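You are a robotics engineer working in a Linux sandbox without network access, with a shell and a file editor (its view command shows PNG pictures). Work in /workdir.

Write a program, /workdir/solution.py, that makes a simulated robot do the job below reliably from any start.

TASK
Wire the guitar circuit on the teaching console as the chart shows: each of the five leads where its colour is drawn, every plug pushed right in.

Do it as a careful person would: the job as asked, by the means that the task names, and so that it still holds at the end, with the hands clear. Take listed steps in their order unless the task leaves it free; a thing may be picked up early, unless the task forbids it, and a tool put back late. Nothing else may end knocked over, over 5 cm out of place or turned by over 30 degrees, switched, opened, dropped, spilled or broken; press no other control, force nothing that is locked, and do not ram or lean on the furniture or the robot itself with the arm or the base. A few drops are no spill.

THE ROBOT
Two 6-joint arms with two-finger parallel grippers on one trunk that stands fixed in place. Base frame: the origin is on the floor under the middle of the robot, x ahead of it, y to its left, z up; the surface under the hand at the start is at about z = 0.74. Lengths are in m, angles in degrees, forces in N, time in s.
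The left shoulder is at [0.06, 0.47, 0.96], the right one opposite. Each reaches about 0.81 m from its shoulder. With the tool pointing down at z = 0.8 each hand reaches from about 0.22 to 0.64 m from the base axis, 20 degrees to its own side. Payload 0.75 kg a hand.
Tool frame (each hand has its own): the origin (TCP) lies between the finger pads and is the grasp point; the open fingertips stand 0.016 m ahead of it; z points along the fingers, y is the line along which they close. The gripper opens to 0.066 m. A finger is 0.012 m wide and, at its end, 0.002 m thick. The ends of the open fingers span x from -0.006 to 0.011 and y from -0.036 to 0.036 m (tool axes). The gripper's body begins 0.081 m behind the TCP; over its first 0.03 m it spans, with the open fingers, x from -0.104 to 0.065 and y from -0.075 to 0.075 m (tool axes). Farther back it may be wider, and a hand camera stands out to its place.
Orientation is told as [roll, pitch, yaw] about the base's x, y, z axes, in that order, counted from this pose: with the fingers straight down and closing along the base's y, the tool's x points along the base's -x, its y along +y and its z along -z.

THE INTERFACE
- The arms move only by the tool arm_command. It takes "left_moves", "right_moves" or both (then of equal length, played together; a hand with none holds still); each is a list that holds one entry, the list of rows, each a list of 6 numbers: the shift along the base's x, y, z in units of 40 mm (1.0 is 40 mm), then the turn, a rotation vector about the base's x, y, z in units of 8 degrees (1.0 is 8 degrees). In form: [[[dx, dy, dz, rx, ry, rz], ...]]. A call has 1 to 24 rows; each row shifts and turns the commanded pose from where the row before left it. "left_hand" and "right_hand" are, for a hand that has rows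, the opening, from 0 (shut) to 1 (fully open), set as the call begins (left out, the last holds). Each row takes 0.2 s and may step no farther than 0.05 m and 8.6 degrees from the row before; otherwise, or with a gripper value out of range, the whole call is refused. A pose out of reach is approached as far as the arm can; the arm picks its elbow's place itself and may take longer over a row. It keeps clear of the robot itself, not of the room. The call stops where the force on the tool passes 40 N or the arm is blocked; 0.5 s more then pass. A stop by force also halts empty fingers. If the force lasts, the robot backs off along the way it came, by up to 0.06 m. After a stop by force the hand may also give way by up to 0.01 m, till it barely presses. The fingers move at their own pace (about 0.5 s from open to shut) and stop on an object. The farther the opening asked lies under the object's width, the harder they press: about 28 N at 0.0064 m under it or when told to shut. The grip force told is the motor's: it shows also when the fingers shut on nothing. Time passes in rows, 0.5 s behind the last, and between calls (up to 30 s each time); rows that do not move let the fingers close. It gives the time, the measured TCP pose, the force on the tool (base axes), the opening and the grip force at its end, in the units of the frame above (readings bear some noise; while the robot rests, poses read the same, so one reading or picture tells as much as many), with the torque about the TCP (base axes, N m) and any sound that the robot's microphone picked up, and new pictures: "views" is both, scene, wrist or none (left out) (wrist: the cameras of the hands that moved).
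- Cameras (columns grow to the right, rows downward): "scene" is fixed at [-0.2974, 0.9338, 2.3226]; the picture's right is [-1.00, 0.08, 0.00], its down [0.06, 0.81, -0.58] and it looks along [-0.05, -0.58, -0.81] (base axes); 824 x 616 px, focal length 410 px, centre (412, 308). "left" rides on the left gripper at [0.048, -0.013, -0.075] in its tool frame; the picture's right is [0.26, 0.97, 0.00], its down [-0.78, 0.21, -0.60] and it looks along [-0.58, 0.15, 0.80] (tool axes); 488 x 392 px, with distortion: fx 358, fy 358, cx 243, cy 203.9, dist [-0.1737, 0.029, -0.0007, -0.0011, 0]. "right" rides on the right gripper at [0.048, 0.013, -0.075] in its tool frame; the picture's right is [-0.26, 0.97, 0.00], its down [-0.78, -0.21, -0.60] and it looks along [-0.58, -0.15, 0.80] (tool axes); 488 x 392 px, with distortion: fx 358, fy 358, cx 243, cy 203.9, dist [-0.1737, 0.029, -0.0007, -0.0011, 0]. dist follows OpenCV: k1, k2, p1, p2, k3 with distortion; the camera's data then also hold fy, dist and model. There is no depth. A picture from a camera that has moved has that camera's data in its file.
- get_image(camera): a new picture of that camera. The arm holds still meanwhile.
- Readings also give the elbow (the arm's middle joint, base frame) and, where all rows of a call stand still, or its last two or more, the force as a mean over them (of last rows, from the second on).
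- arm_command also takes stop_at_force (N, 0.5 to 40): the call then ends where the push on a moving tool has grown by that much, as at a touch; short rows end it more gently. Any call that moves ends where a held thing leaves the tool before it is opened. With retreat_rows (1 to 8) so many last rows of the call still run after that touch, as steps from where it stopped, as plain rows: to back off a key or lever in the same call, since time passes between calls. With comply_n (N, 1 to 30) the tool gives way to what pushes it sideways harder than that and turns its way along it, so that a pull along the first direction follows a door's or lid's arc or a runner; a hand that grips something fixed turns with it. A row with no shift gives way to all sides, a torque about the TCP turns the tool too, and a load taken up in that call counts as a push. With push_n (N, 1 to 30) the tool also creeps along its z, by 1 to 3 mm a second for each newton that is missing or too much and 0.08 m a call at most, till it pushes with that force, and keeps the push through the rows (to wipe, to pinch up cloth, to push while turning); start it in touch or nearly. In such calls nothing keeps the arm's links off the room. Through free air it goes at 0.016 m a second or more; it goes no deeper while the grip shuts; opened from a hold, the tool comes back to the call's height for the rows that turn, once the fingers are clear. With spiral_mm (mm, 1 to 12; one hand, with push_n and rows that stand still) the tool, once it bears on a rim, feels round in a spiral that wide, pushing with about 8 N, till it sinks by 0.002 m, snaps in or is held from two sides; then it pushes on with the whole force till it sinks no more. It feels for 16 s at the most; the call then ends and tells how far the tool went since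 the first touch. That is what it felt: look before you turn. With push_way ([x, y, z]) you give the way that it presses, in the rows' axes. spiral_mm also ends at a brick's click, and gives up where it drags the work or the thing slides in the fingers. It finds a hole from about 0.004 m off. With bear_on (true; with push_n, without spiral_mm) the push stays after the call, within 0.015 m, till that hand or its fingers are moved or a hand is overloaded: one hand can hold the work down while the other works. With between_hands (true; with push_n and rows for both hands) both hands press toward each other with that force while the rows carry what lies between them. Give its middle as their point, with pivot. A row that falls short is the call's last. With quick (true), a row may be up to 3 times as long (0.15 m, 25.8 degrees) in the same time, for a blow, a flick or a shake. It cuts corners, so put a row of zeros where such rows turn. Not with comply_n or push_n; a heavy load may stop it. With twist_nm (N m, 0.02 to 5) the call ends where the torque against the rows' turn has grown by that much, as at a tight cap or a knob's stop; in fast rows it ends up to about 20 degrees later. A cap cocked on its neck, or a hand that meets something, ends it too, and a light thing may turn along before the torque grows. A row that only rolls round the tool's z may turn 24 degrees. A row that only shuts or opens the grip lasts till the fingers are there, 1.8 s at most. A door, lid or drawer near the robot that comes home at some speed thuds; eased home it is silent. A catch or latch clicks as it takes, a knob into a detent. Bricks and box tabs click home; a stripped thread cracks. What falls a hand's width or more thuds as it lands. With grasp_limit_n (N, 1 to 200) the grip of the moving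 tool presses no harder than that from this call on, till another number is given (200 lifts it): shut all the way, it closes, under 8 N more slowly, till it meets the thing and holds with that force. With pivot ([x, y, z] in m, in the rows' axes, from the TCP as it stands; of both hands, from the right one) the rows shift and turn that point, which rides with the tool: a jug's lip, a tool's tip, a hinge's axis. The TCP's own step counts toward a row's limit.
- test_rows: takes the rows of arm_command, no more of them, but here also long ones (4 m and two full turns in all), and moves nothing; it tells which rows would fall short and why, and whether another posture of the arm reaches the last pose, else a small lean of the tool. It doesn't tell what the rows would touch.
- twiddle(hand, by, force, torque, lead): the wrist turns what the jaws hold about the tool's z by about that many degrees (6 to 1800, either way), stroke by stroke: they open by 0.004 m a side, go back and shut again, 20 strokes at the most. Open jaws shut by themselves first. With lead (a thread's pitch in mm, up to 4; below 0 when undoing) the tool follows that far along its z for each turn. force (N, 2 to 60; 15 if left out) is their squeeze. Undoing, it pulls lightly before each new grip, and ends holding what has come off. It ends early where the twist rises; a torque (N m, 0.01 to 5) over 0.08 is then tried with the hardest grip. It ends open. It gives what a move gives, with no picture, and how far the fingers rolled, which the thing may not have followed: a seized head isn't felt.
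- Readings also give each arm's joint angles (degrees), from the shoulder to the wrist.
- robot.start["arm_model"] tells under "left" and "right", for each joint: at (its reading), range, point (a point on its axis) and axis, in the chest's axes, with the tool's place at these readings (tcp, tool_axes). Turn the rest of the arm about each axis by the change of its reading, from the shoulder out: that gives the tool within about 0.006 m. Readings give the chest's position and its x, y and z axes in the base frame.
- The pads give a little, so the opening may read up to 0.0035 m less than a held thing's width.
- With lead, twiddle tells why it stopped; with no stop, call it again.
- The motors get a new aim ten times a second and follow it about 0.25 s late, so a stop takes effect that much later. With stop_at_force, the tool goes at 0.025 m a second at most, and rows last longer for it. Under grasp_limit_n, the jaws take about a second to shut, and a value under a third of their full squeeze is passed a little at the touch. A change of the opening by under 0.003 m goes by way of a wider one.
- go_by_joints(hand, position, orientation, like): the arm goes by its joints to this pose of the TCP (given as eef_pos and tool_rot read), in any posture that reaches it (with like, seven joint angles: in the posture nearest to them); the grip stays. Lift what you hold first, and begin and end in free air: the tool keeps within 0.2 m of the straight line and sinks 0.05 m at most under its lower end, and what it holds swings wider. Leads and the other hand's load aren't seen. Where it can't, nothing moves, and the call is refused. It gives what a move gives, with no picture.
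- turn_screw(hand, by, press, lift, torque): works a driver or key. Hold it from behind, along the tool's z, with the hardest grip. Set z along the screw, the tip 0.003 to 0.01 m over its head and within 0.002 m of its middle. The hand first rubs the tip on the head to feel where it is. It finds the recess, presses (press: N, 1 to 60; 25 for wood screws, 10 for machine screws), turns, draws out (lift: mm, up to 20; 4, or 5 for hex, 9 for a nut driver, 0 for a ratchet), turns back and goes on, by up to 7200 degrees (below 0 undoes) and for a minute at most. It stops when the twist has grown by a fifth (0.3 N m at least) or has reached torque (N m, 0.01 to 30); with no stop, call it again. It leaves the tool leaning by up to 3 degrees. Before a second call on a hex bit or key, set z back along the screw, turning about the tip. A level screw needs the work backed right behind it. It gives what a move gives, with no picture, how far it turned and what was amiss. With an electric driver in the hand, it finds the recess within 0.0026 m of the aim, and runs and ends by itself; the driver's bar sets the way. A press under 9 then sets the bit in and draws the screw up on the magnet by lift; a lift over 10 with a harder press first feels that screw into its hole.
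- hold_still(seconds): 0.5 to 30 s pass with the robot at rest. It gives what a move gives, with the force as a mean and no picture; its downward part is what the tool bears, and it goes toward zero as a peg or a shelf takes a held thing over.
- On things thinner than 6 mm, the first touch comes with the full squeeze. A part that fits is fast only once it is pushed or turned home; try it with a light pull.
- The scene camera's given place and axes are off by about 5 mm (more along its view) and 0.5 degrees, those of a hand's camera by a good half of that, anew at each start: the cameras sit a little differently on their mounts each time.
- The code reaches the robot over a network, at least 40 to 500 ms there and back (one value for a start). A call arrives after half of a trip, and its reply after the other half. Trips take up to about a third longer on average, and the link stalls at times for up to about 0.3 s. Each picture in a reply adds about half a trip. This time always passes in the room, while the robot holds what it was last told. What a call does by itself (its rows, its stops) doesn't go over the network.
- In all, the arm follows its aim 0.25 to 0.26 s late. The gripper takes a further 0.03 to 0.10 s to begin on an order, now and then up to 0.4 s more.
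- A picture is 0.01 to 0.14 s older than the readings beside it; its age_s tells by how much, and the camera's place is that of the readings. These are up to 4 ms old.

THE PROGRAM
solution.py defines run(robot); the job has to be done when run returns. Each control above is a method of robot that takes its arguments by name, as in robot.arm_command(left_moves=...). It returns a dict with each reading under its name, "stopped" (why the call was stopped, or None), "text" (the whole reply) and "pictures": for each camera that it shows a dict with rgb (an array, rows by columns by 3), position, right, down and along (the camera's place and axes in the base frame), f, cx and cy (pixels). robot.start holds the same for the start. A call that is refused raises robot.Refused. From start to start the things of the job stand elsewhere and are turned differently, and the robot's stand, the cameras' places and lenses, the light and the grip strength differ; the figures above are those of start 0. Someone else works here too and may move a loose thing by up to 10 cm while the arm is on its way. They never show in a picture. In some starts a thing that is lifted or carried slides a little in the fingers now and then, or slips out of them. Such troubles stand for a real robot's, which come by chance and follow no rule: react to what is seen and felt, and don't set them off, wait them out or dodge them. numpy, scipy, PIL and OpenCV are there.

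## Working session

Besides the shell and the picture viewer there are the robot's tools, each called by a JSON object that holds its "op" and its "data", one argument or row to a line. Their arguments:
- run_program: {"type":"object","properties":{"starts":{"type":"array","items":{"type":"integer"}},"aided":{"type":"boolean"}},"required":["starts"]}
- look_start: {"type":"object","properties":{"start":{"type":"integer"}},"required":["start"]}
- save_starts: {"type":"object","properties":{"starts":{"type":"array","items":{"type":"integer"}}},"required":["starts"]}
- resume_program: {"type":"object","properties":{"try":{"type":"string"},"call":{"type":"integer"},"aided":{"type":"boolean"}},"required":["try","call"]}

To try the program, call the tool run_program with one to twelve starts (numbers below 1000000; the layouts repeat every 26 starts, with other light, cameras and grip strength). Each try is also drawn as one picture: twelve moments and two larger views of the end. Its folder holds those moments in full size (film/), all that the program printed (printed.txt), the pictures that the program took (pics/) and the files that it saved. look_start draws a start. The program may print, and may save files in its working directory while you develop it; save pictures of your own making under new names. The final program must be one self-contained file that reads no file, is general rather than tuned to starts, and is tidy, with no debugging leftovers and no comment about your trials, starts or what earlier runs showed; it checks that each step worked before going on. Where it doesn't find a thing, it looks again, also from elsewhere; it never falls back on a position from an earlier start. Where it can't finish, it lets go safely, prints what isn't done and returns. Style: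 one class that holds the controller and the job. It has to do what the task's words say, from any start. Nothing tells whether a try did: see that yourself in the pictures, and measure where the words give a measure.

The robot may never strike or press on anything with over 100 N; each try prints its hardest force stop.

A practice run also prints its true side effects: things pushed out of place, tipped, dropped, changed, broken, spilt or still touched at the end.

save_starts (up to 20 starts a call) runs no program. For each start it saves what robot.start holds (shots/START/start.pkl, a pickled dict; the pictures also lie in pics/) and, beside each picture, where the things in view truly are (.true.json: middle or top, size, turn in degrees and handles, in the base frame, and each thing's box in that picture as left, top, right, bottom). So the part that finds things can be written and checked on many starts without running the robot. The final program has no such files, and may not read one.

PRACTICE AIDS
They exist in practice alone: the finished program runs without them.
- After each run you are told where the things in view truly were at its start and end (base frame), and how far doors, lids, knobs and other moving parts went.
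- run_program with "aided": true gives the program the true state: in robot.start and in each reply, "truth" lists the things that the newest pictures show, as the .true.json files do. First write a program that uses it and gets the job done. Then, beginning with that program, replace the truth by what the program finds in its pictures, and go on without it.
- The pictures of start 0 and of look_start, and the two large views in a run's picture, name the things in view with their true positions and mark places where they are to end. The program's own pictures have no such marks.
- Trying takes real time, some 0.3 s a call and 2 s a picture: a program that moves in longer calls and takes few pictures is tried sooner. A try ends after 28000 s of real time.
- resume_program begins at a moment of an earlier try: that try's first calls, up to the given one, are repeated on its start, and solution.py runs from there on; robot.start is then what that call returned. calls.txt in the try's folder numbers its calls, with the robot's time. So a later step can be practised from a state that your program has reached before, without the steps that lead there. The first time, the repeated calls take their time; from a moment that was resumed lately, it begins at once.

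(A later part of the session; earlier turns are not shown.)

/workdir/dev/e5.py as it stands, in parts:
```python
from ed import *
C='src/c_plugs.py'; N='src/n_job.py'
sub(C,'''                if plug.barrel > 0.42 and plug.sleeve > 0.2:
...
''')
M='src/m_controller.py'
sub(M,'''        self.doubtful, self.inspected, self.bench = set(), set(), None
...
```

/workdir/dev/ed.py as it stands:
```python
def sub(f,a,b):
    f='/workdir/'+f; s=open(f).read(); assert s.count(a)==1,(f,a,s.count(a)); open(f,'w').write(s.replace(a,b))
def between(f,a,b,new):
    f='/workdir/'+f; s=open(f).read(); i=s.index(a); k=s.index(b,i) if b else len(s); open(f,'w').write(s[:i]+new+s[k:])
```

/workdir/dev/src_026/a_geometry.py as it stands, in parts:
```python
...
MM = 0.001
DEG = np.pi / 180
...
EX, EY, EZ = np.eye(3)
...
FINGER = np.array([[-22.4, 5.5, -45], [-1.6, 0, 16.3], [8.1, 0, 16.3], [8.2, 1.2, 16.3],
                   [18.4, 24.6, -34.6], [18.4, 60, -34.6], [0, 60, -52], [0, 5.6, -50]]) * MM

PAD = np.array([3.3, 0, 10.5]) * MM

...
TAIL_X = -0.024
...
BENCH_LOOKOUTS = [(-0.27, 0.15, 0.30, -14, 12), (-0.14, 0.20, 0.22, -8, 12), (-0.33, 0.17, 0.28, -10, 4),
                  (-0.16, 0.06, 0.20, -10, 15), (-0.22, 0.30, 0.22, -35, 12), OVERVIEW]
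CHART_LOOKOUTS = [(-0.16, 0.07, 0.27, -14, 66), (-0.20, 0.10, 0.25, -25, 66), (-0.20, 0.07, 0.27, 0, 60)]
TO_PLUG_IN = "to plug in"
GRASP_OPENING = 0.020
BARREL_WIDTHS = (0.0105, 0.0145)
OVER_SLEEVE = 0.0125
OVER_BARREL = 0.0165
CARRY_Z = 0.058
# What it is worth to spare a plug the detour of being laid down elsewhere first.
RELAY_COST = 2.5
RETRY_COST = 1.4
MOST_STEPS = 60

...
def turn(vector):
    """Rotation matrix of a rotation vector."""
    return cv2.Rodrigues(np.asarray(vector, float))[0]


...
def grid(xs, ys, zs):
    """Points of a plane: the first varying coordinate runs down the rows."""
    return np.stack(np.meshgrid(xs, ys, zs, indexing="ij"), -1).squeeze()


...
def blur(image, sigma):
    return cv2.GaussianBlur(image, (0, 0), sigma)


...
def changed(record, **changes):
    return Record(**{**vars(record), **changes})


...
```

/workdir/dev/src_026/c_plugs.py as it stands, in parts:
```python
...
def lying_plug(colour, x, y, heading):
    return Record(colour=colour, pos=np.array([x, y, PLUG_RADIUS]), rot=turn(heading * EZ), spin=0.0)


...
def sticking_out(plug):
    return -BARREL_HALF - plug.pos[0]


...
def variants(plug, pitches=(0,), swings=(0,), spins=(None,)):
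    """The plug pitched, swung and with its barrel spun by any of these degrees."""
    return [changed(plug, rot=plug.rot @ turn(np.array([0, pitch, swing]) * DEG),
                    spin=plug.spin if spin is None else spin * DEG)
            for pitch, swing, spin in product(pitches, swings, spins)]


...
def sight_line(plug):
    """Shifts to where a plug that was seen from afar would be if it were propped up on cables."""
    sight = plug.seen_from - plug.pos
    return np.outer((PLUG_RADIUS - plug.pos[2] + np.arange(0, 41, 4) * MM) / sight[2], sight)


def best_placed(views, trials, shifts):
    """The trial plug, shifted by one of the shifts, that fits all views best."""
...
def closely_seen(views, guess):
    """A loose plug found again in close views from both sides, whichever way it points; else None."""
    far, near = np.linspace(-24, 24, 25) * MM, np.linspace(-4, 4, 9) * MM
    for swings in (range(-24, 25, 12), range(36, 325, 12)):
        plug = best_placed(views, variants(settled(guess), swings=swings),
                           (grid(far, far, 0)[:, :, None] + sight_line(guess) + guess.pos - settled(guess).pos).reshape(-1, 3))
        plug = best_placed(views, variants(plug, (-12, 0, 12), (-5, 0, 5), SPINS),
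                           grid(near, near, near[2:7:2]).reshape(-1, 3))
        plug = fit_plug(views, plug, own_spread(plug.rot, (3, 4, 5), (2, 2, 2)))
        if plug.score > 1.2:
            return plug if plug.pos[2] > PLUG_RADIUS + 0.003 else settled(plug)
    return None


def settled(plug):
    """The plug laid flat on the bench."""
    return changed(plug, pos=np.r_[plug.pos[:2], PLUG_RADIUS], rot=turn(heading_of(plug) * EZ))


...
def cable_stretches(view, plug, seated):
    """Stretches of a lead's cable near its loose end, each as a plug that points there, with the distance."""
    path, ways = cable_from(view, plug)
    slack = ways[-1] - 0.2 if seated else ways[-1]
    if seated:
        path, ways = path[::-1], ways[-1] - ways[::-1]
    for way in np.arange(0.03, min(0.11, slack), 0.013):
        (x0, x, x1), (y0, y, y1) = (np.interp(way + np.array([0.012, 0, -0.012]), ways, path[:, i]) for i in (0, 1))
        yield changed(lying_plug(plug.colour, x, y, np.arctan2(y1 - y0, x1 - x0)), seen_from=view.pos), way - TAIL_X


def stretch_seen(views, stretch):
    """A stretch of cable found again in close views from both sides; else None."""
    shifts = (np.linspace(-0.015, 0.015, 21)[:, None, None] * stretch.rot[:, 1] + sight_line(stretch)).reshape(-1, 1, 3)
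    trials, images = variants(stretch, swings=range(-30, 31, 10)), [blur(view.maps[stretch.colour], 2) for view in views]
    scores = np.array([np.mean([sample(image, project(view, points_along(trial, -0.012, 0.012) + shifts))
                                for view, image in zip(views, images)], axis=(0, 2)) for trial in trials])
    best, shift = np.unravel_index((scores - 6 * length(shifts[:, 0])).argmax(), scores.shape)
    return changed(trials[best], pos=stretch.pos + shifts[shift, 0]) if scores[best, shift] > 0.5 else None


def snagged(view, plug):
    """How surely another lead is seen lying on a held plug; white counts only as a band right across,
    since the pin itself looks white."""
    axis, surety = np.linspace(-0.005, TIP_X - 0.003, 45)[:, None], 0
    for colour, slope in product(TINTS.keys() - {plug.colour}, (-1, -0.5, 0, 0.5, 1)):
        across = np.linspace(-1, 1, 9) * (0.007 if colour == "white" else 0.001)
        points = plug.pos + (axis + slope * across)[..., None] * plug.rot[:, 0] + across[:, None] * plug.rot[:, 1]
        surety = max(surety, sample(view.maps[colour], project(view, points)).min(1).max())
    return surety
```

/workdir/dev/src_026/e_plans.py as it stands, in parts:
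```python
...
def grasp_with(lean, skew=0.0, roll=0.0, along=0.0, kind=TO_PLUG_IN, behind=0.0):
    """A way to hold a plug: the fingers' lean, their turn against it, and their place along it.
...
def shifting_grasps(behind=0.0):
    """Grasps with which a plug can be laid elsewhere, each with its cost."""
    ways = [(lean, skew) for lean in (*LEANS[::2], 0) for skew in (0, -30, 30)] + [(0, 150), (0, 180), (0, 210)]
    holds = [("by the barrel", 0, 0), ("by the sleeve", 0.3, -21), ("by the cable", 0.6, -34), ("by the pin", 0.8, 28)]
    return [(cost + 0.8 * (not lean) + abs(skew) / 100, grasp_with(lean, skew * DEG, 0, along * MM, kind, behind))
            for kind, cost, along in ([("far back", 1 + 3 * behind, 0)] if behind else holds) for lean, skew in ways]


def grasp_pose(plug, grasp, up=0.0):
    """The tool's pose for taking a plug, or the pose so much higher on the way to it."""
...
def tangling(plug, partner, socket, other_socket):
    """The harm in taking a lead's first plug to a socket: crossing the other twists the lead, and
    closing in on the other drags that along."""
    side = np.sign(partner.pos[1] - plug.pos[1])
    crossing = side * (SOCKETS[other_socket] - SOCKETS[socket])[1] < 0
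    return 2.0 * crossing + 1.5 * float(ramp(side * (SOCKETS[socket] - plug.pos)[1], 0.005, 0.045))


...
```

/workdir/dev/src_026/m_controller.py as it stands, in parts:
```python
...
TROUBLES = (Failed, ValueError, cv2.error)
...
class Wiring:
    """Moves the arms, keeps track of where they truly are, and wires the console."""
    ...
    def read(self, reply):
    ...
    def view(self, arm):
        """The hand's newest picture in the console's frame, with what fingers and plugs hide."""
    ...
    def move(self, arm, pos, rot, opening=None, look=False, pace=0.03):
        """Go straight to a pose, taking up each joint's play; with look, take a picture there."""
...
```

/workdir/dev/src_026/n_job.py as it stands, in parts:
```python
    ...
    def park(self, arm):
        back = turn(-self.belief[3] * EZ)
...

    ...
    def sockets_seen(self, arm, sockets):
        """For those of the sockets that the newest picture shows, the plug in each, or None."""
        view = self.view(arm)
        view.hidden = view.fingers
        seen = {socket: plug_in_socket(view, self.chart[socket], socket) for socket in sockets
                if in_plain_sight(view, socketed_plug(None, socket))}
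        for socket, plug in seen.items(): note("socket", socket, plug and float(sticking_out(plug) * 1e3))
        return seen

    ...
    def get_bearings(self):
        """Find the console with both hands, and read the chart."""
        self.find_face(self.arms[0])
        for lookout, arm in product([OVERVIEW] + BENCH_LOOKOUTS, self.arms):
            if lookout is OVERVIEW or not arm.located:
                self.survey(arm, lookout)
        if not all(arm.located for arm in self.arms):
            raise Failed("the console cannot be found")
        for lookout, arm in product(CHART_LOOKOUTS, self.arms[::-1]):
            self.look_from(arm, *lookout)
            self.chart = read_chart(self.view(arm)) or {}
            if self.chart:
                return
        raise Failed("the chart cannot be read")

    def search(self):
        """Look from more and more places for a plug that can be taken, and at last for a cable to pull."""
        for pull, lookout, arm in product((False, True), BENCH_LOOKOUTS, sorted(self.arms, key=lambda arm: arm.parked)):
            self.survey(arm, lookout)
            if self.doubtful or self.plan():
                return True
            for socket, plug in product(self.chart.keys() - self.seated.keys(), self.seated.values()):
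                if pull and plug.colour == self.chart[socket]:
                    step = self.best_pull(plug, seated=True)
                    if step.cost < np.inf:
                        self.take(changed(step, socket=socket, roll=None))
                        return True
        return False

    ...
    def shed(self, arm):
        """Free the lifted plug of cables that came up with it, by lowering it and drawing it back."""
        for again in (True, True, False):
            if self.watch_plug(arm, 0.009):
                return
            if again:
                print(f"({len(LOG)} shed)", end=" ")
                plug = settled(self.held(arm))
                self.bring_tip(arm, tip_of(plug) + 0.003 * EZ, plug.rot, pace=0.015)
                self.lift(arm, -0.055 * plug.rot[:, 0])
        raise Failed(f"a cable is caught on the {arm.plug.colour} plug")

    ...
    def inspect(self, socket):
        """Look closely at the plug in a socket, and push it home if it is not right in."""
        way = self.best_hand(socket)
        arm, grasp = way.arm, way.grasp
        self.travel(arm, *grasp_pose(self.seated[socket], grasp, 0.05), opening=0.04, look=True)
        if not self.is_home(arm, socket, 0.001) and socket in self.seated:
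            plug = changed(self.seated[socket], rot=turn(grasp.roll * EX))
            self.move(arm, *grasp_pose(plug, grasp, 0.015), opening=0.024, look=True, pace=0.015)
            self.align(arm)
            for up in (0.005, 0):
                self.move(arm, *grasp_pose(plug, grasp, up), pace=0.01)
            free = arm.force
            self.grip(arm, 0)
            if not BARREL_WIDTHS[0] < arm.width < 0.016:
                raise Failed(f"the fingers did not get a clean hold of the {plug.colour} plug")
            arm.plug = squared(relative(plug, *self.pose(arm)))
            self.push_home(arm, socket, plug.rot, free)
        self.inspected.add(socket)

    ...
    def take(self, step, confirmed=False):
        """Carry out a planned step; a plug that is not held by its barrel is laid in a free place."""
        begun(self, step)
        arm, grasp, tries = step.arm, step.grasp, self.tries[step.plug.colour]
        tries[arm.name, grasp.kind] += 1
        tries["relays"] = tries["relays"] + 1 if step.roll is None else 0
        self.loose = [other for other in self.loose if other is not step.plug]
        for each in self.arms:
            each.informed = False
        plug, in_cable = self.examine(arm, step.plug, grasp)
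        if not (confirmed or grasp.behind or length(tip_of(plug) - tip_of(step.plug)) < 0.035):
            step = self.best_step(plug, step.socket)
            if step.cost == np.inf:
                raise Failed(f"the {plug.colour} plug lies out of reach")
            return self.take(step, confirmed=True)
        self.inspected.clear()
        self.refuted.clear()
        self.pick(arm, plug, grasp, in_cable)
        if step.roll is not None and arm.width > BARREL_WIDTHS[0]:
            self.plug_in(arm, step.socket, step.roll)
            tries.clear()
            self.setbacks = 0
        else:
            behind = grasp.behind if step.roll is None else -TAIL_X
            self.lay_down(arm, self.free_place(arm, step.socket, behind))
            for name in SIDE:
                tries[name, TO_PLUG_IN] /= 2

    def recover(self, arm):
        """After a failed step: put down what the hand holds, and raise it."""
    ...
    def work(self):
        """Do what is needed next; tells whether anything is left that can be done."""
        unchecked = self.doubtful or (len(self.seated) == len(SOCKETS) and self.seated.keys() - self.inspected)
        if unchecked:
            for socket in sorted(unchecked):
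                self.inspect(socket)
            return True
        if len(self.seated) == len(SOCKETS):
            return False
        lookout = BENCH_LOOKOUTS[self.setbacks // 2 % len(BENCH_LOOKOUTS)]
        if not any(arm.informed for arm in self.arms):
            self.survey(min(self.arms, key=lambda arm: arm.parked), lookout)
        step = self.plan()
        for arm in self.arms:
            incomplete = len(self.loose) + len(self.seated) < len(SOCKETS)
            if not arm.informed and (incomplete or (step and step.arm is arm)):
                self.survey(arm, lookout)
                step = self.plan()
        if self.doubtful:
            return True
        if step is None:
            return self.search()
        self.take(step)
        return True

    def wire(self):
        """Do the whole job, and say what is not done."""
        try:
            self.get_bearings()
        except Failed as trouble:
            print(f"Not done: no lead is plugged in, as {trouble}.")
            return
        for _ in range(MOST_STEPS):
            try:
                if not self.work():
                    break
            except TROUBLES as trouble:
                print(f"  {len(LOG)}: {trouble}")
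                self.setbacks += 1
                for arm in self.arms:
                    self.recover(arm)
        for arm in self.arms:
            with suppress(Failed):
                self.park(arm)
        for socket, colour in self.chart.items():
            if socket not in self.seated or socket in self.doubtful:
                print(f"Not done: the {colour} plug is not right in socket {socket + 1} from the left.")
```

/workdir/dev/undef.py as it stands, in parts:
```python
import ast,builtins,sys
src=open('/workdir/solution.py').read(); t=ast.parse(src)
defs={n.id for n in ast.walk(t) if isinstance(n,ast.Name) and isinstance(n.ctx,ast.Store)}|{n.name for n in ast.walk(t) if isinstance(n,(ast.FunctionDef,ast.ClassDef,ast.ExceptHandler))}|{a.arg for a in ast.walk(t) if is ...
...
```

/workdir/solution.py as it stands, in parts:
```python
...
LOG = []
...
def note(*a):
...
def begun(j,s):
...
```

```bash
cd /workdir/dev; cat > tidy1.py <<'EOF'
from ed import *
import re
J='src/n_job.py'; C='src/c_plugs.py'; A='src/a_geometry.py'; M='src/m_controller.py'; E='src/e_plans.py'
sub(A,'MOST_STEPS = 60','MOST_STEPS = 80')
sub(A,'''                   [18.4, 24.6, -34.6], [18.4, 60, -34.6], [0, 60, -52], [0, 5.6, -50]]) * MM

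PAD =''','''                   [18.4, 24.6, -34.6], [18.4, 60, -34.6], [0, 60, -52], [0, 5.6, -50]]) * MM
# The middle of the pads' grip, in the tool frame.
PAD =''')
sub(A,'''TO_PLUG_IN = "to plug in"
GRASP_OPENING = 0.020
BARREL_WIDTHS = (0.0105, 0.0145)
OVER_SLEEVE = 0.0125
OVER_BARREL = 0.0165
CARRY_Z = 0.058
# What it is worth to spare a plug the detour of being laid down elsewhere first.
RELAY_COST = 2.5
RETRY_COST = 1.4
''','''
# Taking a plug: the fingers' opening, what it reads round a barrel, and heights over the bench.
TO_PLUG_IN = "to plug in"
GRASP_OPENING = 0.020
BARREL_WIDTHS = (0.0105, 0.0145)
OVER_SLEEVE = 0.0125
OVER_BARREL = 0.0165
CARRY_Z = 0.058
# The costs of laying a plug down elsewhere first, and of repeating a grasp that did not help.
RELAY_COST = 2.5
RETRY_COST = 1.4
''')
sub(C,'''    for swings in (range(-24, 25, 12), range(36, 325, 12)):
        plug = best_placed(views, variants(settled(guess), swings=swings),
                           (grid(far, far, 0)[:, :, None] + sight_line(guess) + guess.pos - settled(guess).pos).reshape(-1, 3))
''','''    shifts = grid(far, far, 0)[:, :, None] + sight_line(guess) + guess.pos - settled(guess).pos
    for swings in (range(-24, 25, 12), range(36, 325, 12)):
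        plug = best_placed(views, variants(settled(guess), swings=swings), shifts.reshape(-1, 3))
''')
sub(C,'''    shifts = (np.linspace(-0.015, 0.015, 21)[:, None, None] * stretch.rot[:, 1] + sight_line(stretch)).reshape(-1, 1, 3)
    trials, images = variants(stretch, swings=range(-30, 31, 10)), [blur(view.maps[stretch.colour], 2) for view in views]
''','''    across = np.linspace(-0.015, 0.015, 21)[:, None, None] * stretch.rot[:, 1]
    shifts = (across + sight_line(stretch)).reshape(-1, 1, 3)
    trials = variants(stretch, swings=range(-30, 31, 10))
    images = [blur(view.maps[stretch.colour], 2) for view in views]
''')
sub(C,'''        (x0, x, x1), (y0, y, y1) = (np.interp(way + np.array([0.012, 0, -0.012]), ways, path[:, i]) for i in (0, 1))
        yield changed(lying_plug(plug.colour, x, y, np.arctan2(y1 - y0, x1 - x0)), seen_from=view.pos), way - TAIL_X
''','''        stations = way + np.array([0.012, 0, -0.012])
        (x0, x, x1), (y0, y, y1) = (np.interp(stations, ways, path[:, i]) for i in (0, 1))
        stretch = lying_plug(plug.colour, x, y, np.arctan2(y1 - y0, x1 - x0))
        yield changed(stretch, seen_from=view.pos), way - TAIL_X
''')
sub(C,'''    """How surely another lead is seen lying on a held plug; white counts only as a band right across,
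    since the pin itself looks white."""
''','''    """How surely another lead is seen lying on a held plug.

    White counts only as a band right across, since the pin itself looks white.
    """
''')
sub(E,'''    """The harm in taking a lead's first plug to a socket: crossing the other twists the lead, and
    closing in on the other drags that along."""
''','''    """The harm in taking a lead's first plug to a socket.

    Crossing its partner twists the lead, and closing in on the partner drags that along.
    """
''')
sub(E,'''    holds = [("by the barrel", 0, 0), ("by the sleeve", 0.3, -21), ("by the cable", 0.6, -34), ("by the pin", 0.8, 28)]
    return [(cost + 0.8 * (not lean) + abs(skew) / 100, grasp_with(lean, skew * DEG, 0, along * MM, kind, behind))
            for kind, cost, along in ([("far back", 1 + 3 * behind, 0)] if behind else holds) for lean, skew in ways]
''','''    holds = [("barrel", 0, 0), ("sleeve", 0.3, -21), ("cable", 0.6, -34), ("pin", 0.8, 28)]
    if behind:
        holds = [("far back", 1 + 3 * behind, 0)]
    return [(cost + 0.8 * (not lean) + abs(skew) / 100, grasp_with(lean, skew * DEG, 0, along * MM, kind, behind))
            for (kind, cost, along), (lean, skew) in product(holds, ways)]
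''')
sub(J,'''        for pull, lookout, arm in product((False, True), BENCH_LOOKOUTS, sorted(self.arms, key=lambda arm: arm.parked)):
''','''        arms = sorted(self.arms, key=lambda arm: arm.parked)
        for pull, lookout, arm in product((False, True), BENCH_LOOKOUTS, arms):
''')
sub(J,'''        for socket, plug in seen.items(): note("socket", socket, plug and float(sticking_out(plug) * 1e3))
''','''        [note("socket", socket, plug and float(sticking_out(plug) * 1e3)) for socket, plug in seen.items()]  # DEV
''')
sub(J,'''                print(f"({len(LOG)} shed)", end=" ")
''','''                print(f"({len(LOG)} shed)", end=" ")  # DEV
''')
sub(J,'''        begun(self, step)
''','''        begun(self, step)  # DEV
''')
sub(J,'''            plug = changed(self.seated[socket], rot=turn(grasp.roll * EX))
            self.move(arm, *grasp_pose(plug, grasp, 0.015)''','''            self.inspected.clear()
            plug = changed(self.seated[socket], rot=turn(grasp.roll * EX))
            self.move(arm, *grasp_pose(plug, grasp, 0.015)''')
sub(J,'''            if self.chart:
                return
''','''            if self.chart:
                return True
''')
sub(J,'''        """Find the console with both hands, and read the chart."""''','''        """Find the console with both hands and read the chart, from one lookout after another."""''')
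sub(J,'''        unchecked = self.doubtful or''','''        if not self.chart:
            return self.setbacks < 3 and self.get_bearings()
        unchecked = self.doubtful or''')
between(J,'    def wire(self):',None,'''    def wire(self):
        """Do the whole job, and say what is not done."""
        for _ in range(MOST_STEPS):
            try:
                if not self.work():
                    break
            except TROUBLES as trouble:
                print(len(LOG), end=": ")  # DEV
                print(f"Setback: {trouble}.")
                self.setbacks += 1
                for arm in self.arms:
                    self.recover(arm)
        for arm in self.arms:
            with suppress(Failed):
                self.park(arm)
        if not self.chart:
            print("Not done: no lead is plugged in.")
        for socket, colour in self.chart.items():
            if socket not in self.seated or socket in self.doubtful:
                print(f"Not done: the {colour} plug is not right in socket {socket + 1} from the left.")


def run(robot):
    Wiring(robot).wire()
''')
s=open('/workdir/'+J).read()
s=re.sub(r'(?m)^(\s*note\(.*\))$',r'\1  # DEV',s)
open('/workdir/'+J,'w').write(s)
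EOF
python3 tidy1.py
cat > final.sh <<'EOF'
#!/bin/sh
cd /workdir; cat src/*.py | grep -v '# DEV$' | python3 -c "
import sys,re
s=sys.stdin.read()
s=re.sub(r'\n{4,}','\n\n\n',s)
s=re.sub(r'([^\n])\n\n(# -{60,})',r'\1\n\n\n\2',s)
sys.stdout.write(s)" > solution.py; python3 dev/undef.py
EOF
chmod +x final.sh; ./final.sh; cd ..; grep -n "note\|LOG\|DEV\|begun" solution.py; awk 'length>110{print FILENAME":"FNR": "length}' solution.py | wc -l; awk 'length>118{print FNR": "length": "$0}' solution.py; wc solution.py; python3 -m pyflakes solution.py; python3 -m pycodestyle --max-line-length=120 solution.py | head
```

```text
undefined set()
unused {'run'}
attr undefined set() meth unused {'__init__', 'wire'}
1377:        """Whether the newest, close picture shows the socket's plug right in; notes what it shows."""
21
 1830 11282 92371 solution.py
python3.13: No module named pyflakes
python3.13: No module named pycodestyle
```

{"op": "run_program", "data": {
  "starts": [100,101,102,103,104,105,106,107,108,109,110,111]
}}

```text
start 100: the program ran to its end; ended at 888 s after 508 calls; force stops 0; side effects: none; picture: runs/027_start100/film.png
truly, at the start (base frame, m): red lead middle [0.347, -0.008, 0.743]; red plug middle [0.467, 0.049, 0.746], turned -76.0 degrees; red plug middle [0.48, -0.003, 0.746], turned -76.0 degrees; yellow lead middle [0.278, 0.181, 0.743]; yellow plug middle [0.411, 0.167, 0.746], turned -107.0 degrees; yellow plug middle [0.395, 0.116, 0.746], turned -107.0 degrees; blue lead middle [0.312, -0.124, 0.743]; blue plug middle [0.445, -0.106, 0.746], turned -94.0 degrees; blue plug middle [0.441, -0.16, 0.746], turned -94.0 degrees; green lead middle [0.316, -0.355, 0.743]; green plug middle [0.441, -0.307, 0.746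], turned -81.0 degrees; green plug middle [0.45, -0.36, 0.746], turned -81.0 degrees; white lead middle [0.339, -0.24, 0.743]; white plug middle [0.47, -0.21, 0.746], turned -89.0 degrees; white plug middle [0.471, -0.264, 0.746], turned -89.0 degrees
truly, at the end (base frame, m): red lead middle [0.408, 0.07, 0.757]; red plug middle [0.536, 0.137, 0.772], turned -90.0 degrees; red plug middle [0.536, 0.027, 0.772], turned -89.0 degrees; yellow lead middle [0.41, 0.046, 0.759]; yellow plug middle [0.536, 0.082, 0.772], turned -90.0 degrees; yellow plug middle [0.536, -0.028, 0.772], turned -90.0 degrees; blue lead middle [0.411, -0.164, 0.759]; blue plug middle [0.536, -0.082, 0.772], turned -90.0 degrees; blue plug middle [0.536, -0.247, 0.772], turned -90.0 degrees; green lead middle [0.413, -0.235, 0.758]; green plug middle [0.536, -0.138, 0.772], turned -90.0 degrees; green plug middle [0.536, -0.302, 0.772], turned -90.0 degrees; white lead middle [0.413, -0.261, 0.757]; white plug middle [0.536, -0.192, 0.772], turned -90.0 degrees; white plug middle [0.536, -0.357, 0.772], turned -90.0 degrees; knurled brass nut middle [0.485, 0.49, 0.745], turned -90.0 degrees

start 101: the program ran to its end; ended at 1039 s after 595 calls; force stops 0; side effects: none; picture: runs/027_start101/film.png
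truly, at the start (base frame, m): red lead middle [0.323, 0.199, 0.746]; red plug middle [0.453, 0.184, 0.747], turned 88.0 degrees; red plug middle [0.43, 0.133, 0.746], turned 53.0 degrees; yellow lead middle [0.355, 0.247, 0.743]; yellow plug middle [0.479, 0.297, 0.746], turned -80.0 degrees; yellow plug middle [0.488, 0.244, 0.746], turned -80.0 degrees; blue lead middle [0.343, 0.077, 0.743]; blue plug middle [0.473, 0.053, 0.746], turned -111.0 degrees; blue plug middle [0.457, 0.006, 0.746], turned -113.0 degrees; green lead middle [0.356, -0.167, 0.743]; green plug middle [0.489, -0.151, 0.746], turned -95.0 degrees; green plug middle [0.484, -0.205, 0.746], turned -95.0 degrees; white lead middle [0.318, -0.062, 0.743]; white plug middle [0.451, -0.045, 0.746], turned -94.0 degrees; white plug middle [0.447, -0.099, 0.746], turned -94.0 degrees
truly, at the end (base frame, m): red lead middle [0.409, 0.219, 0.758]; yellow lead middle [0.41, 0.195, 0.756]; yellow plug middle [0.536, 0.123, 0.772], turned -90.0 degrees; blue lead middle [0.416, -0.016, 0.759]; blue plug middle [0.536, 0.067, 0.772], turned -90.0 degrees; blue plug middle [0.536, -0.098, 0.772], turned -90.0 degrees; green lead middle [0.414, -0.087, 0.757]; green plug middle [0.536, 0.012, 0.772], turned -89.0 degrees; green plug middle [0.536, -0.153, 0.772], turned -90.0 degrees; white lead middle [0.413, -0.113, 0.757]; white plug middle [0.536, -0.042, 0.772], turned -90.0 degrees
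Setback: a cable is caught on the red plug.
Setback: the red plug sits badly between the fingers.

start 102: the program ran to its end; ended at 863 s after 507 calls; force stops 0; side effects: none; picture: runs/027_start102/film.png
truly, at the start (base frame, m): red lead middle [0.32, 0.092, 0.743]; red plug middle [0.453, 0.097, 0.746], turned -100.0 degrees; red plug middle [0.444, 0.044, 0.746], turned -100.0 degrees; yellow lead middle [0.336, 0.208, 0.743]; yellow plug middle [0.469, 0.22, 0.746], turned -96.0 degrees; yellow plug middle [0.463, 0.166, 0.746], turned -96.0 degrees; blue lead middle [0.286, -0.019, 0.743]; blue plug middle [0.419, -0.007, 0.746], turned -97.0 degrees; blue plug middle [0.412, -0.061, 0.746], turned -97.0 degrees; green lead middle [0.292, -0.277, 0.743]; green plug middle [0.425, -0.289, 0.746], turned -106.0 degrees; green plug middle [0.41, -0.34, 0.746], turned -106.0 degrees; white lead middle [0.35, -0.164, 0.743]; white plug middle [0.482, -0.138, 0.746], turned -91.0 degrees; white plug middle [0.481, -0.192, 0.746], turned -91.0 degrees
truly, at the end (base frame, m): red lead middle [0.408, 0.124, 0.758]; red plug middle [0.536, 0.187, 0.772], turned -90.0 degrees; red plug middle [0.536, 0.077, 0.772], turned -89.0 degrees; yellow lead middle [0.412, 0.102, 0.756]; yellow plug middle [0.536, 0.133, 0.772], turned -90.0 degrees; yellow plug middle [0.536, 0.023, 0.772], turned -90.0 degrees; blue lead middle [0.41, -0.116, 0.76]; blue plug middle [0.536, -0.032, 0.772], turned -90.0 degrees; green lead middle [0.413, -0.185, 0.757]; green plug middle [0.536, -0.088, 0.772], turned -90.0 degrees; green plug middle [0.536, -0.253, 0.772], turned -90.0 degrees; white lead middle [0.413, -0.21, 0.757]; white plug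 middle [0.536, -0.307, 0.772], turned -90.0 degrees

start 103: the program ran to its end; ended at 796 s after 498 calls; force stops 0; side effects: none; picture: runs/027_start103/film.png
truly, at the start (base frame, m): red lead middle [0.314, 0.109, 0.743]; red plug middle [0.44, 0.153, 0.746], turned -82.0 degrees; red plug middle [0.447, 0.1, 0.746], turned -82.0 degrees; yellow lead middle [0.309, 0.297, 0.743]; yellow plug middle [0.442, 0.285, 0.746], turned -107.0 degrees; yellow plug middle [0.427, 0.233, 0.746], turned -107.0 degrees; blue lead middle [0.303, 0.022, 0.743]; blue plug middle [0.433, 0.053, 0.746], turned -88.0 degrees; blue plug middle [0.435, -0.001, 0.746], turned -88.0 degrees; green lead middle [0.294, -0.238, 0.743]; green plug middle [0.427, -0.224, 0.746], turned -96.0 degrees; green plug middle [0.422, -0.277, 0.746], turned -96.0 degrees; white lead middle [0.317, -0.093, 0.743]; white plug middle [0.45, -0.087, 0.746], turned -99.0 degrees; white plug middle [0.442, -0.14, 0.746], turned -99.0 degrees
truly, at the end (base frame, m): red lead middle [0.408, 0.175, 0.758]; red plug middle [0.536, 0.237, 0.772], turned -90.0 degrees; red plug middle [0.536, 0.127, 0.772], turned -90.0 degrees; yellow lead middle [0.413, 0.154, 0.757]; yellow plug middle [0.536, 0.183, 0.772], turned -90.0 degrees; yellow plug middle [0.536, 0.073, 0.772], turned -91.0 degrees; blue lead middle [0.411, -0.066, 0.759]; blue plug middle [0.536, 0.018, 0.772], turned -90.0 degrees; blue plug middle [0.536, -0.147, 0.772], turned -90.0 degrees; green lead middle [0.414, -0.137, 0.757]; green plug middle [0.536, -0.038, 0.772], turned -89.0 degrees; green plug middle [0.536, -0.203, 0.772], turned -90.0 degrees; white lead middle [0.413, -0.165,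 0.757]; white plug middle [0.536, -0.092, 0.772], turned -90.0 degrees; knurled brass nut middle [0.485, 0.59, 0.745], turned -90.0 degrees

start 104: the program ran to its end; ended at 858 s after 499 calls; force stops 0; side effects: none; picture: runs/027_start104/film.png
truly, at the start (base frame, m): red lead middle [0.275, 0.134, 0.743]; red plug middle [0.401, 0.179, 0.746], turned -82.0 degrees; red plug middle [0.409, 0.125, 0.746], turned -82.0 degrees; yellow lead middle [0.319, 0.356, 0.743]; yellow plug middle [0.449, 0.326, 0.746], turned -115.0 degrees; yellow plug middle [0.427, 0.277, 0.746], turned -115.0 degrees; blue lead middle [0.344, 0.058, 0.743]; blue plug middle [0.476, 0.08, 0.746], turned -92.0 degrees; blue plug middle [0.474, 0.026, 0.746], turned -92.0 degrees; green lead middle [0.31, -0.146, 0.743]; green plug middle [0.442, -0.164, 0.746], turned -109.0 degrees; green plug middle [0.424, -0.215, 0.746], turned -109.0 degrees; white lead middle [0.31, -0.043, 0.743]; white plug middle [0.439, -0.008, 0.746], turned -86.0 degrees; white plug middle [0.442, -0.062, 0.746], turned -86.0 degrees
truly, at the end (base frame, m): red lead middle [0.408, 0.223, 0.758]; red plug middle [0.536, 0.177, 0.772], turned -90.0 degrees; yellow lead middle [0.411, 0.201, 0.756]; yellow plug middle [0.536, 0.123, 0.772], turned -91.0 degrees; blue lead middle [0.413, -0.029, 0.757]; blue plug middle [0.536, 0.067, 0.772], turned -90.0 degrees; blue plug middle [0.536, -0.097, 0.772], turned -90.0 degrees; green lead middle [0.438, -0.044, 0.759]; green plug middle [0.536, 0.012, 0.772], turned -90.0 degrees; white lead middle [0.411, -0.123, 0.756]; white plug middle [0.536, -0.042, 0.772], turned -90.0 degrees; white plug middle [0.536, -0.207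, 0.772], turned -90.0 degrees
Setback: the green plug has moved away.

start 105: the program ran to its end; ended at 1047 s after 503 calls; force stops 0; side effects: none; picture: runs/027_start105/film.png
truly, at the start (base frame, m): red lead middle [0.282, -0.102, 0.743]; red plug middle [0.38, -0.011, 0.746], turned -59.0 degrees; red plug middle [0.408, -0.057, 0.746], turned -59.0 degrees; yellow lead middle [0.276, 0.085, 0.743]; yellow plug middle [0.397, 0.142, 0.746], turned -77.0 degrees; yellow plug middle [0.41, 0.089, 0.746], turned -77.0 degrees; blue lead middle [0.289, -0.184, 0.743]; blue plug middle [0.408, -0.122, 0.746], turned -74.0 degrees; blue plug middle [0.423, -0.174, 0.746], turned -74.0 degrees; green lead middle [0.299, -0.459, 0.744]; green plug middle [0.424, -0.417, 0.746], turned -83.0 degrees; green plug middle [0.434, -0.466, 0.746], turned -84.0 degrees; white lead middle [0.312, -0.407, 0.744]; white plug middle [0.407, -0.31, 0.746], turned -56.0 degrees; white plug middle [0.434, -0.358, 0.747], turned -56.0 degrees
truly, at the end (base frame, m): red lead middle [0.358, 0.026, 0.758]; red plug middle [0.486, 0.087, 0.772], turned -90.0 degrees; red plug middle [0.486, -0.022, 0.772], turned -91.0 degrees; yellow lead middle [0.363, 0.005, 0.757]; yellow plug middle [0.486, 0.032, 0.772], turned -90.0 degrees; yellow plug middle [0.486, -0.077, 0.772], turned -91.0 degrees; blue lead middle [0.361, -0.214, 0.756]; blue plug middle [0.486, -0.132, 0.772], turned -90.0 degrees; blue plug middle [0.486, -0.297, 0.772], turned -90.0 degrees; green lead middle [0.376, -0.299, 0.772]; green plug middle [0.486, -0.188, 0.772], turned -90.0 degrees; green plug middle [0.486, -0.353, 0.772], turned -90.0 degrees; white lead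 middle [0.376, -0.318, 0.771]; white plug middle [0.486, -0.243, 0.772], turned -90.0 degrees; white plug middle [0.486, -0.408, 0.772], turned 90.0 degrees; knurled brass nut middle [0.435, 0.44, 0.745], turned -90.0 degrees

start 106: the program ran to its end; ended at 979 s after 516 calls; force stops 0; side effects: none; picture: runs/027_start106/film.png
truly, at the start (base frame, m): red lead middle [0.284, 0.099, 0.743]; red plug middle [0.418, 0.1, 0.746], turned -101.0 degrees; red plug middle [0.408, 0.047, 0.746], turned -101.0 degrees; yellow lead middle [0.326, 0.228, 0.743]; yellow plug middle [0.457, 0.201, 0.746], turned -113.0 degrees; yellow plug middle [0.436, 0.152, 0.746], turned -113.0 degrees; blue lead middle [0.352, -0.03, 0.743]; blue plug middle [0.485, -0.016, 0.746], turned -96.0 degrees; blue plug middle [0.48, -0.07, 0.746], turned -96.0 degrees; green lead middle [0.339, -0.243, 0.745]; green plug middle [0.47, -0.271, 0.747], turned -115.0 degrees; green plug middle [0.448, -0.32, 0.746], turned -113.0 degrees; white lead middle [0.33, -0.21, 0.745]; white plug middle [0.429, -0.121, 0.746], turned -60.0 degrees; white plug middle [0.457, -0.168, 0.746], turned -62.0 degrees
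truly, at the end (base frame, m): red lead middle [0.408, 0.124, 0.758]; red plug middle [0.536, 0.187, 0.772], turned -90.0 degrees; red plug middle [0.536, 0.077, 0.772], turned -89.0 degrees; yellow lead middle [0.412, 0.101, 0.756]; yellow plug middle [0.536, 0.133, 0.772], turned -90.0 degrees; yellow plug middle [0.536, 0.023, 0.772], turned -90.0 degrees; blue lead middle [0.411, -0.114, 0.758]; blue plug middle [0.536, -0.032, 0.772], turned -90.0 degrees; blue plug middle [0.536, -0.197, 0.772], turned -90.0 degrees; green lead middle [0.411, -0.169, 0.756]; green plug middle [0.536, -0.088, 0.772], turned -90.0 degrees; green plug middle [0.536, -0.252, 0.772], turned -90.0 degrees; white lead middle [0.411, -0.228, 0.756]; white plug middle [0.536, -0.142, 0.772], turned -90.0 degrees; white plug middle [0.536, -0.307, 0.772], turned -90.0 degrees; knurled brass nut middle [0.485, 0.54, 0.745], turned -90.0 degrees

start 107: the program ran to its end; ended at 1127 s after 605 calls; force stops 1, the hardest at 40 N; side effects: none; picture: runs/027_start107/film.png
truly, at the start (base frame, m): red lead middle [0.272, -0.002, 0.744]; red plug middle [0.398, 0.057, 0.746], turned -74.0 degrees; red plug middle [0.399, 0.004, 0.746], turned -72.0 degrees; yellow lead middle [0.314, 0.234, 0.743]; yellow plug middle [0.443, 0.197, 0.746], turned -118.0 degrees; yellow plug middle [0.418, 0.149, 0.746], turned -118.0 degrees; blue lead middle [0.273, -0.07, 0.744]; blue plug middle [0.393, -0.043, 0.747], turned -94.0 degrees; blue plug middle [0.413, -0.093, 0.746], turned -89.0 degrees; green lead middle [0.276, -0.226, 0.744]; green plug middle [0.403, -0.263, 0.747], turned -115.0 degrees; green plug middle [0.38, -0.311, 0.746], turned -116.0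 degrees; white lead middle [0.312, -0.2, 0.744]; white plug middle [0.436, -0.147, 0.746], turned -79.0 degrees; white plug middle [0.445, -0.2, 0.746], turned -80.0 degrees
truly, at the end (base frame, m): red lead middle [0.477, 0.059, 0.773]; red plug middle [0.536, 0.187, 0.772], turned -89.0 degrees; red plug middle [0.536, 0.078, 0.772], turned -90.0 degrees; yellow lead middle [0.433, 0.027, 0.758]; yellow plug middle [0.536, 0.133, 0.772], turned -90.0 degrees; yellow plug middle [0.536, 0.023, 0.772], turned -90.0 degrees; blue lead middle [0.411, -0.117, 0.755]; blue plug middle [0.536, -0.032, 0.772], turned -90.0 degrees; green lead middle [0.414, -0.187, 0.757]; green plug middle [0.536, -0.087, 0.772], turned -90.0 degrees; white lead middle [0.413, -0.212, 0.755]; white plug middle [0.536, -0.142, 0.772], turned -90.0 degrees; knurled brass nut middle [0.485, 0.54, 0.745], turned -90.0 degrees; hand rest middle [0.482, 0.655, 0.745], turned 0.0 degrees
Setback: a cable is caught on the red plug.
Setback: the red plug sits badly between the fingers.
Setback: the fingers did not get a clean hold of the red plug.

start 108: the program ran to its end; ended at 1016 s after 508 calls; force stops 0; side effects: none; picture: runs/027_start108/film.png
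truly, at the start (base frame, m): red lead middle [0.269, 0.134, 0.743]; red plug middle [0.402, 0.121, 0.746], turned -108.0 degrees; red plug middle [0.386, 0.07, 0.746], turned -107.0 degrees; yellow lead middle [0.286, 0.244, 0.743]; yellow plug middle [0.413, 0.282, 0.746], turned -83.0 degrees; yellow plug middle [0.42, 0.227, 0.746], turned -93.0 degrees; blue lead middle [0.268, -0.011, 0.743]; blue plug middle [0.397, 0.026, 0.746], turned -86.0 degrees; blue plug middle [0.401, -0.028, 0.746], turned -86.0 degrees; green lead middle [0.313, -0.342, 0.742]; green plug middle [0.405, -0.246, 0.746], turned -55.0 degrees; green plug middle [0.436, -0.29, 0.746], turned -55.0 degrees; white lead middle [0.305, -0.104, 0.743]; white plug middle [0.439, -0.103, 0.746], turned -101.0 degrees; white plug middle [0.429, -0.156, 0.746], turned -101.0 degrees
truly, at the end (base frame, m): red lead middle [0.358, 0.174, 0.758]; red plug middle [0.486, 0.127, 0.772], turned -90.0 degrees; yellow lead middle [0.362, 0.151, 0.756]; yellow plug middle [0.486, 0.183, 0.772], turned -90.0 degrees; yellow plug middle [0.486, 0.073, 0.772], turned -90.0 degrees; blue lead middle [0.361, -0.067, 0.759]; blue plug middle [0.486, 0.017, 0.772], turned -89.0 degrees; blue plug middle [0.486, -0.147, 0.772], turned -90.0 degrees; green lead middle [0.363, -0.135, 0.757]; green plug middle [0.486, -0.038, 0.772], turned -90.0 degrees; green plug middle [0.486, -0.202, 0.772], turned -90.0 degrees; white lead middle [0.363, -0.16, 0.757]; white plug middle [0.486, -0.092, 0.772], turned -90.0 degrees

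start 109: the program ran to its end; ended at 877 s after 514 calls; force stops 0; side effects: none; picture: runs/027_start109/film.png
truly, at the start (base frame, m): red lead middle [0.312, -0.081, 0.744]; red plug middle [0.438, -0.021, 0.746], turned -76.0 degrees; red plug middle [0.439, -0.074, 0.746], turned -73.0 degrees; yellow lead middle [0.295, 0.101, 0.743]; yellow plug middle [0.427, 0.083, 0.746], turned -110.0 degrees; yellow plug middle [0.409, 0.032, 0.746], turned -110.0 degrees; blue lead middle [0.274, -0.152, 0.744]; blue plug middle [0.397, -0.128, 0.747], turned -94.0 degrees; blue plug middle [0.412, -0.175, 0.746], turned -90.0 degrees; green lead middle [0.326, -0.407, 0.743]; green plug middle [0.444, -0.344, 0.746], turned -73.0 degrees; green plug middle [0.46, -0.396, 0.746], turned -73.0 degrees; white lead middle [0.279, -0.238, 0.743]; white plug middle [0.411, -0.222, 0.746], turned -95.0 degrees; white plug middle [0.407, -0.276, 0.746], turned -95.0 degrees
truly, at the end (base frame, m): red lead middle [0.478, -0.04, 0.769]; red plug middle [0.536, -0.023, 0.772], turned -90.0 degrees; red plug middle [0.536, 0.087, 0.772], turned -89.0 degrees; yellow lead middle [0.407, -0.025, 0.76]; yellow plug middle [0.536, 0.032, 0.772], turned -90.0 degrees; yellow plug middle [0.536, -0.077, 0.772], turned -90.0 degrees; blue lead middle [0.411, -0.216, 0.756]; blue plug middle [0.536, -0.132, 0.772], turned -90.0 degrees; blue plug middle [0.536, -0.297, 0.772], turned -90.0 degrees; green lead middle [0.415, -0.291, 0.756]; green plug middle [0.536, -0.188, 0.772], turned -90.0 degrees; green plug middle [0.536, -0.353, 0.772], turned -90.0 degrees; white lead middle [0.412, -0.318, 0.757]; white plug middle [0.536, -0.242,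 0.772], turned -90.0 degrees; white plug middle [0.536, -0.407, 0.772], turned -90.0 degrees; knurled brass nut middle [0.485, 0.44, 0.745], turned -90.0 degrees
Setback: the blue plug is not seen right in.

start 110: the program ran to its end; ended at 864 s after 510 calls; force stops 0; side effects: none; picture: runs/027_start110/film.png
truly, at the start (base frame, m): red lead middle [0.315, 0.129, 0.744]; red plug middle [0.432, 0.187, 0.746], turned -81.0 degrees; red plug middle [0.454, 0.123, 0.747], turned -83.0 degrees; yellow lead middle [0.324, 0.237, 0.743]; yellow plug middle [0.455, 0.276, 0.746], turned -83.0 degrees; yellow plug middle [0.454, 0.221, 0.746], turned -89.0 degrees; blue lead middle [0.338, 0.11, 0.759]; blue plug middle [0.454, 0.063, 0.747], turned -137.0 degrees; blue plug middle [0.442, 0.025, 0.746], turned -4.0 degrees; green lead middle [0.338, -0.247, 0.743]; green plug middle [0.451, -0.175, 0.746], turned -69.0 degrees; green plug middle [0.47, -0.225, 0.746], turned -69.0 degrees; white lead middle [0.319, -0.074, 0.743]; white plug middle [0.45, -0.049, 0.746], turned -91.0 degrees; white plug middle [0.449, -0.103, 0.746], turned -91.0 degrees
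truly, at the end (base frame, m): red lead middle [0.435, 0.194, 0.764]; red plug middle [0.536, 0.178, 0.772], turned -90.0 degrees; red plug middle [0.536, 0.287, 0.772], turned -89.0 degrees; yellow lead middle [0.41, 0.162, 0.755]; yellow plug middle [0.536, 0.232, 0.772], turned -90.0 degrees; yellow plug middle [0.536, 0.123, 0.772], turned -90.0 degrees; blue lead middle [0.439, 0.038, 0.769]; blue plug middle [0.536, 0.068, 0.772], turned -90.0 degrees; blue plug middle [0.536, -0.097, 0.772], turned -91.0 degrees; green lead middle [0.413, -0.087, 0.76]; green plug middle [0.536, 0.012, 0.772], turned -90.0 degrees; green plug middle [0.536, -0.153, 0.772], turned -90.0 degrees; white lead middle [0.412, -0.114, 0.757]; white plug middle [0.536, -0.042, 0.772], turned -90.0 degrees; knurled brass nut middle [0.485, 0.64, 0.745], turned -90.0 degrees

start 111: the program ran to its end; ended at 1100 s after 538 calls; force stops 0; side effects: none; picture: runs/027_start111/film.png
truly, at the start (base frame, m): red lead middle [0.331, 0.075, 0.743]; red plug middle [0.461, 0.107, 0.746], turned -88.0 degrees; red plug middle [0.463, 0.053, 0.746], turned -88.0 degrees; yellow lead middle [0.316, 0.193, 0.743]; yellow plug middle [0.448, 0.213, 0.746], turned -93.0 degrees; yellow plug middle [0.445, 0.159, 0.746], turned -93.0 degrees; blue lead middle [0.342, -0.129, 0.745]; blue plug middle [0.444, -0.03, 0.746], turned -54.0 degrees; blue plug middle [0.458, -0.086, 0.746], turned -53.0 degrees; green lead middle [0.283, -0.204, 0.746]; green plug middle [0.395, -0.257, 0.747], turned -135.0 degrees; green plug middle [0.379, -0.309, 0.746], turned -127.0 degrees; white lead middle [0.316, -0.147, 0.746]; white plug middle [0.452, -0.139, 0.747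], turned -98.0 degrees; white plug middle [0.439, -0.19, 0.746], turned -98.0 degrees
truly, at the end (base frame, m): red lead middle [0.408, 0.122, 0.757]; red plug middle [0.536, 0.187, 0.772], turned -90.0 degrees; red plug middle [0.536, 0.077, 0.772], turned -90.0 degrees; yellow lead middle [0.411, 0.099, 0.758]; yellow plug middle [0.536, 0.133, 0.772], turned -90.0 degrees; yellow plug middle [0.536, 0.023, 0.772], turned -90.0 degrees; blue lead middle [0.44, -0.142, 0.756]; blue plug middle [0.536, -0.033, 0.772], turned -89.0 degrees; blue plug middle [0.536, -0.197, 0.772], turned -91.0 degrees; green lead middle [0.424, -0.192, 0.754]; green plug middle [0.536, -0.088, 0.772], turned -89.0 degrees; green plug middle [0.536, -0.252, 0.772], turned -90.0 degrees; white lead middle [0.424, -0.203, 0.755]; white plug middle [0.536, -0.142, 0.772], turned -90.0 degrees; white plug middle [0.536, -0.307, 0.772], turned -90.0 degrees; hand rest middle [0.482, 0.655, 0.745], turned 0.0 degrees
Setback: the blue plug sits badly between the fingers.
```

```bash
cd /workdir/runs/027_start101; ls; ls film; ls pics | tail -30; tail -20 calls.txt | cut -c1-200; cat printed.txt; f=$(ls pics/*.json | tail -1); cat $f
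```

```text
calls.txt
film
film.png
pics
printed.txt
solution.py
00_0s.png
01_51s.png
02_77s.png
03_111s.png
04_172s.png
05_255s.png
06_326s.png
07_451s.png
08_633s.png
09_827s.png
10_918s.png
11_1039s.png
599_right.json
599_right.png
600_right.json
600_right.png
601_right.json
601_right.png
603_right.json
603_right.png
633_right.json
633_right.png
635_left.json
635_left.png
636_left.json
636_left.png
637_left.json
637_left.png
638_left.json
638_left.png
639_left.json
639_left.png
640_left.json
640_left.png
643_right.json
643_right.png
644_right.json
644_right.png
645_right.json
645_right.png
646_right.json
646_right.png
576 994.4 s arm_command
577 995.5 s arm_command
578 996.5 s arm_command
579 997.5 s arm_command
580 998.8 s arm_command
581 1000.4 s arm_command
582 1004.6 s arm_command
583 1007.3 s arm_command
584 1009.6 s arm_command
585 1012.1 s arm_command
586 1014.7 s arm_command
587 1017.0 s arm_command
588 1019.7 s arm_command
589 1024.2 s arm_command
590 1027.5 s arm_command
591 1029.9 s arm_command
592 1032.2 s arm_command
593 1034.5 s arm_command
594 1036.5 s arm_command
595 1039.1 s arm_command
Setback: a cable is caught on the red plug.
Setback: the red plug sits badly between the fingers.
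{"position": [0.4328, -0.194, 0.8871], "right": [0.3057, 0.9441, 0.1235], "down": [0.4878, -0.2667, 0.8312], "along": [0.8177, -0.1938, -0.5421], "f": 358.0, "cx": 243.0, "cy": 203.9, "fy": 358.0, "dist": [-0.1737, 0.029, -0.0007, -0.0011, 0], "model": "radial", "age_s": 0.016}
```

View /workdir/runs/027_start101/film.png

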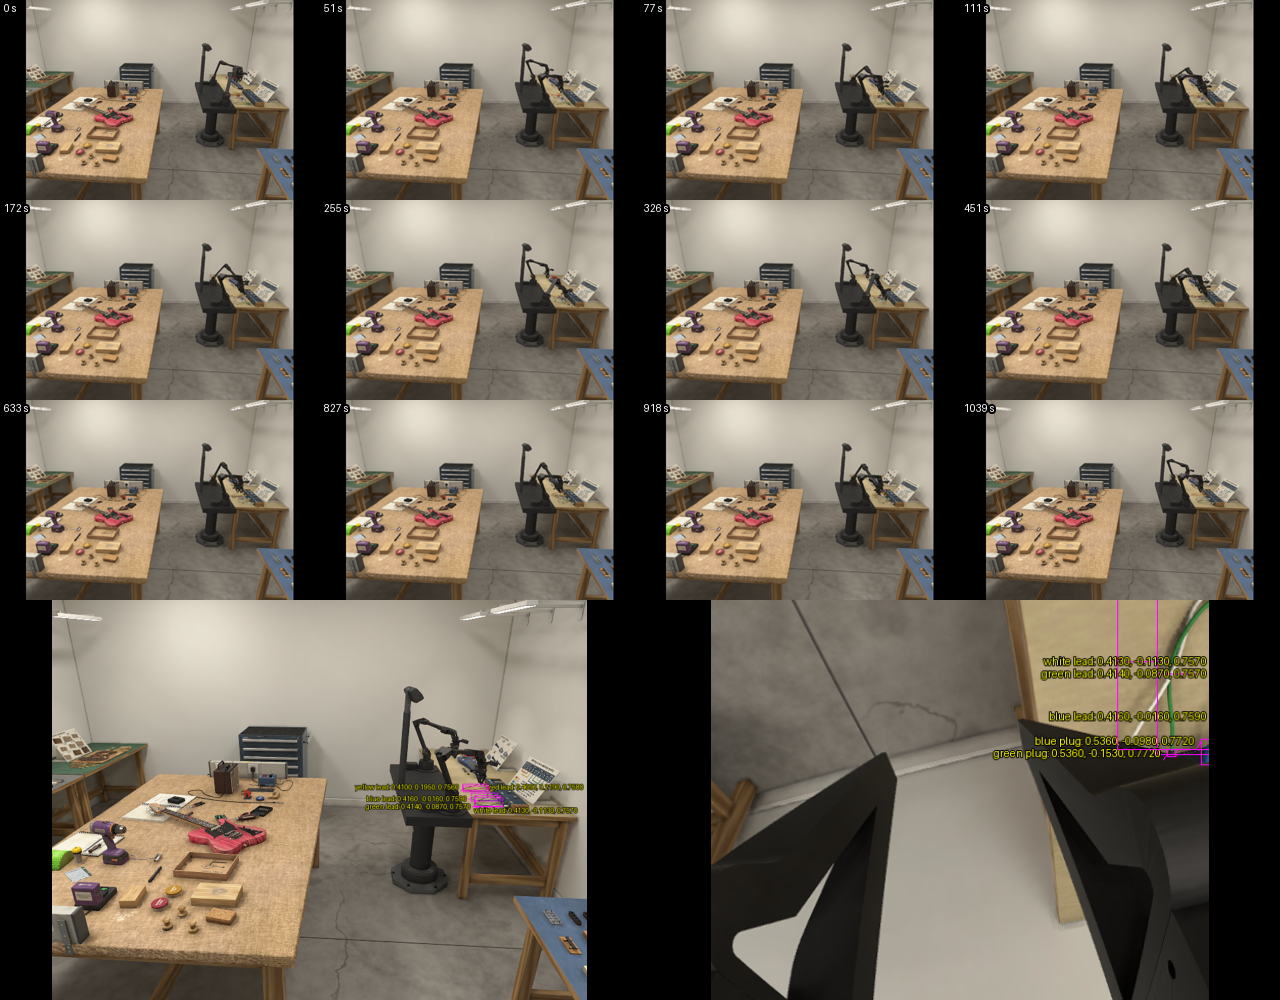

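```bash
cd /workdir/dev; cat > last10.py <<'EOF'
import sys,glob,cv2,numpy as np,os
rows=[]
for run in sys.argv[1:]:
    fs=sorted(glob.glob(f'/workdir/runs/{run}/pics/*.png'),key=lambda f:int(os.path.basename(f).split('_')[0]))[-10:]
    r=[]
    for f in fs:
        im=cv2.rotate(cv2.imread(f),cv2.ROTATE_180)[175:375,150:340]
        im=(255*(im/255.)**.8).astype(np.uint8)
        cv2.putText(im,run[9:]+':'+os.path.basename(f)[:5],(2,14),0,.45,(0,255,255),1); r.append(im)
    rows.append(np.hstack(r))
cv2.imwrite('v.png',np.vstack(rows))
EOF
python3 last10.py 027_start101 027_start102 027_start104 027_start107 027_start108 027_start111
```

```text
(no output)
```

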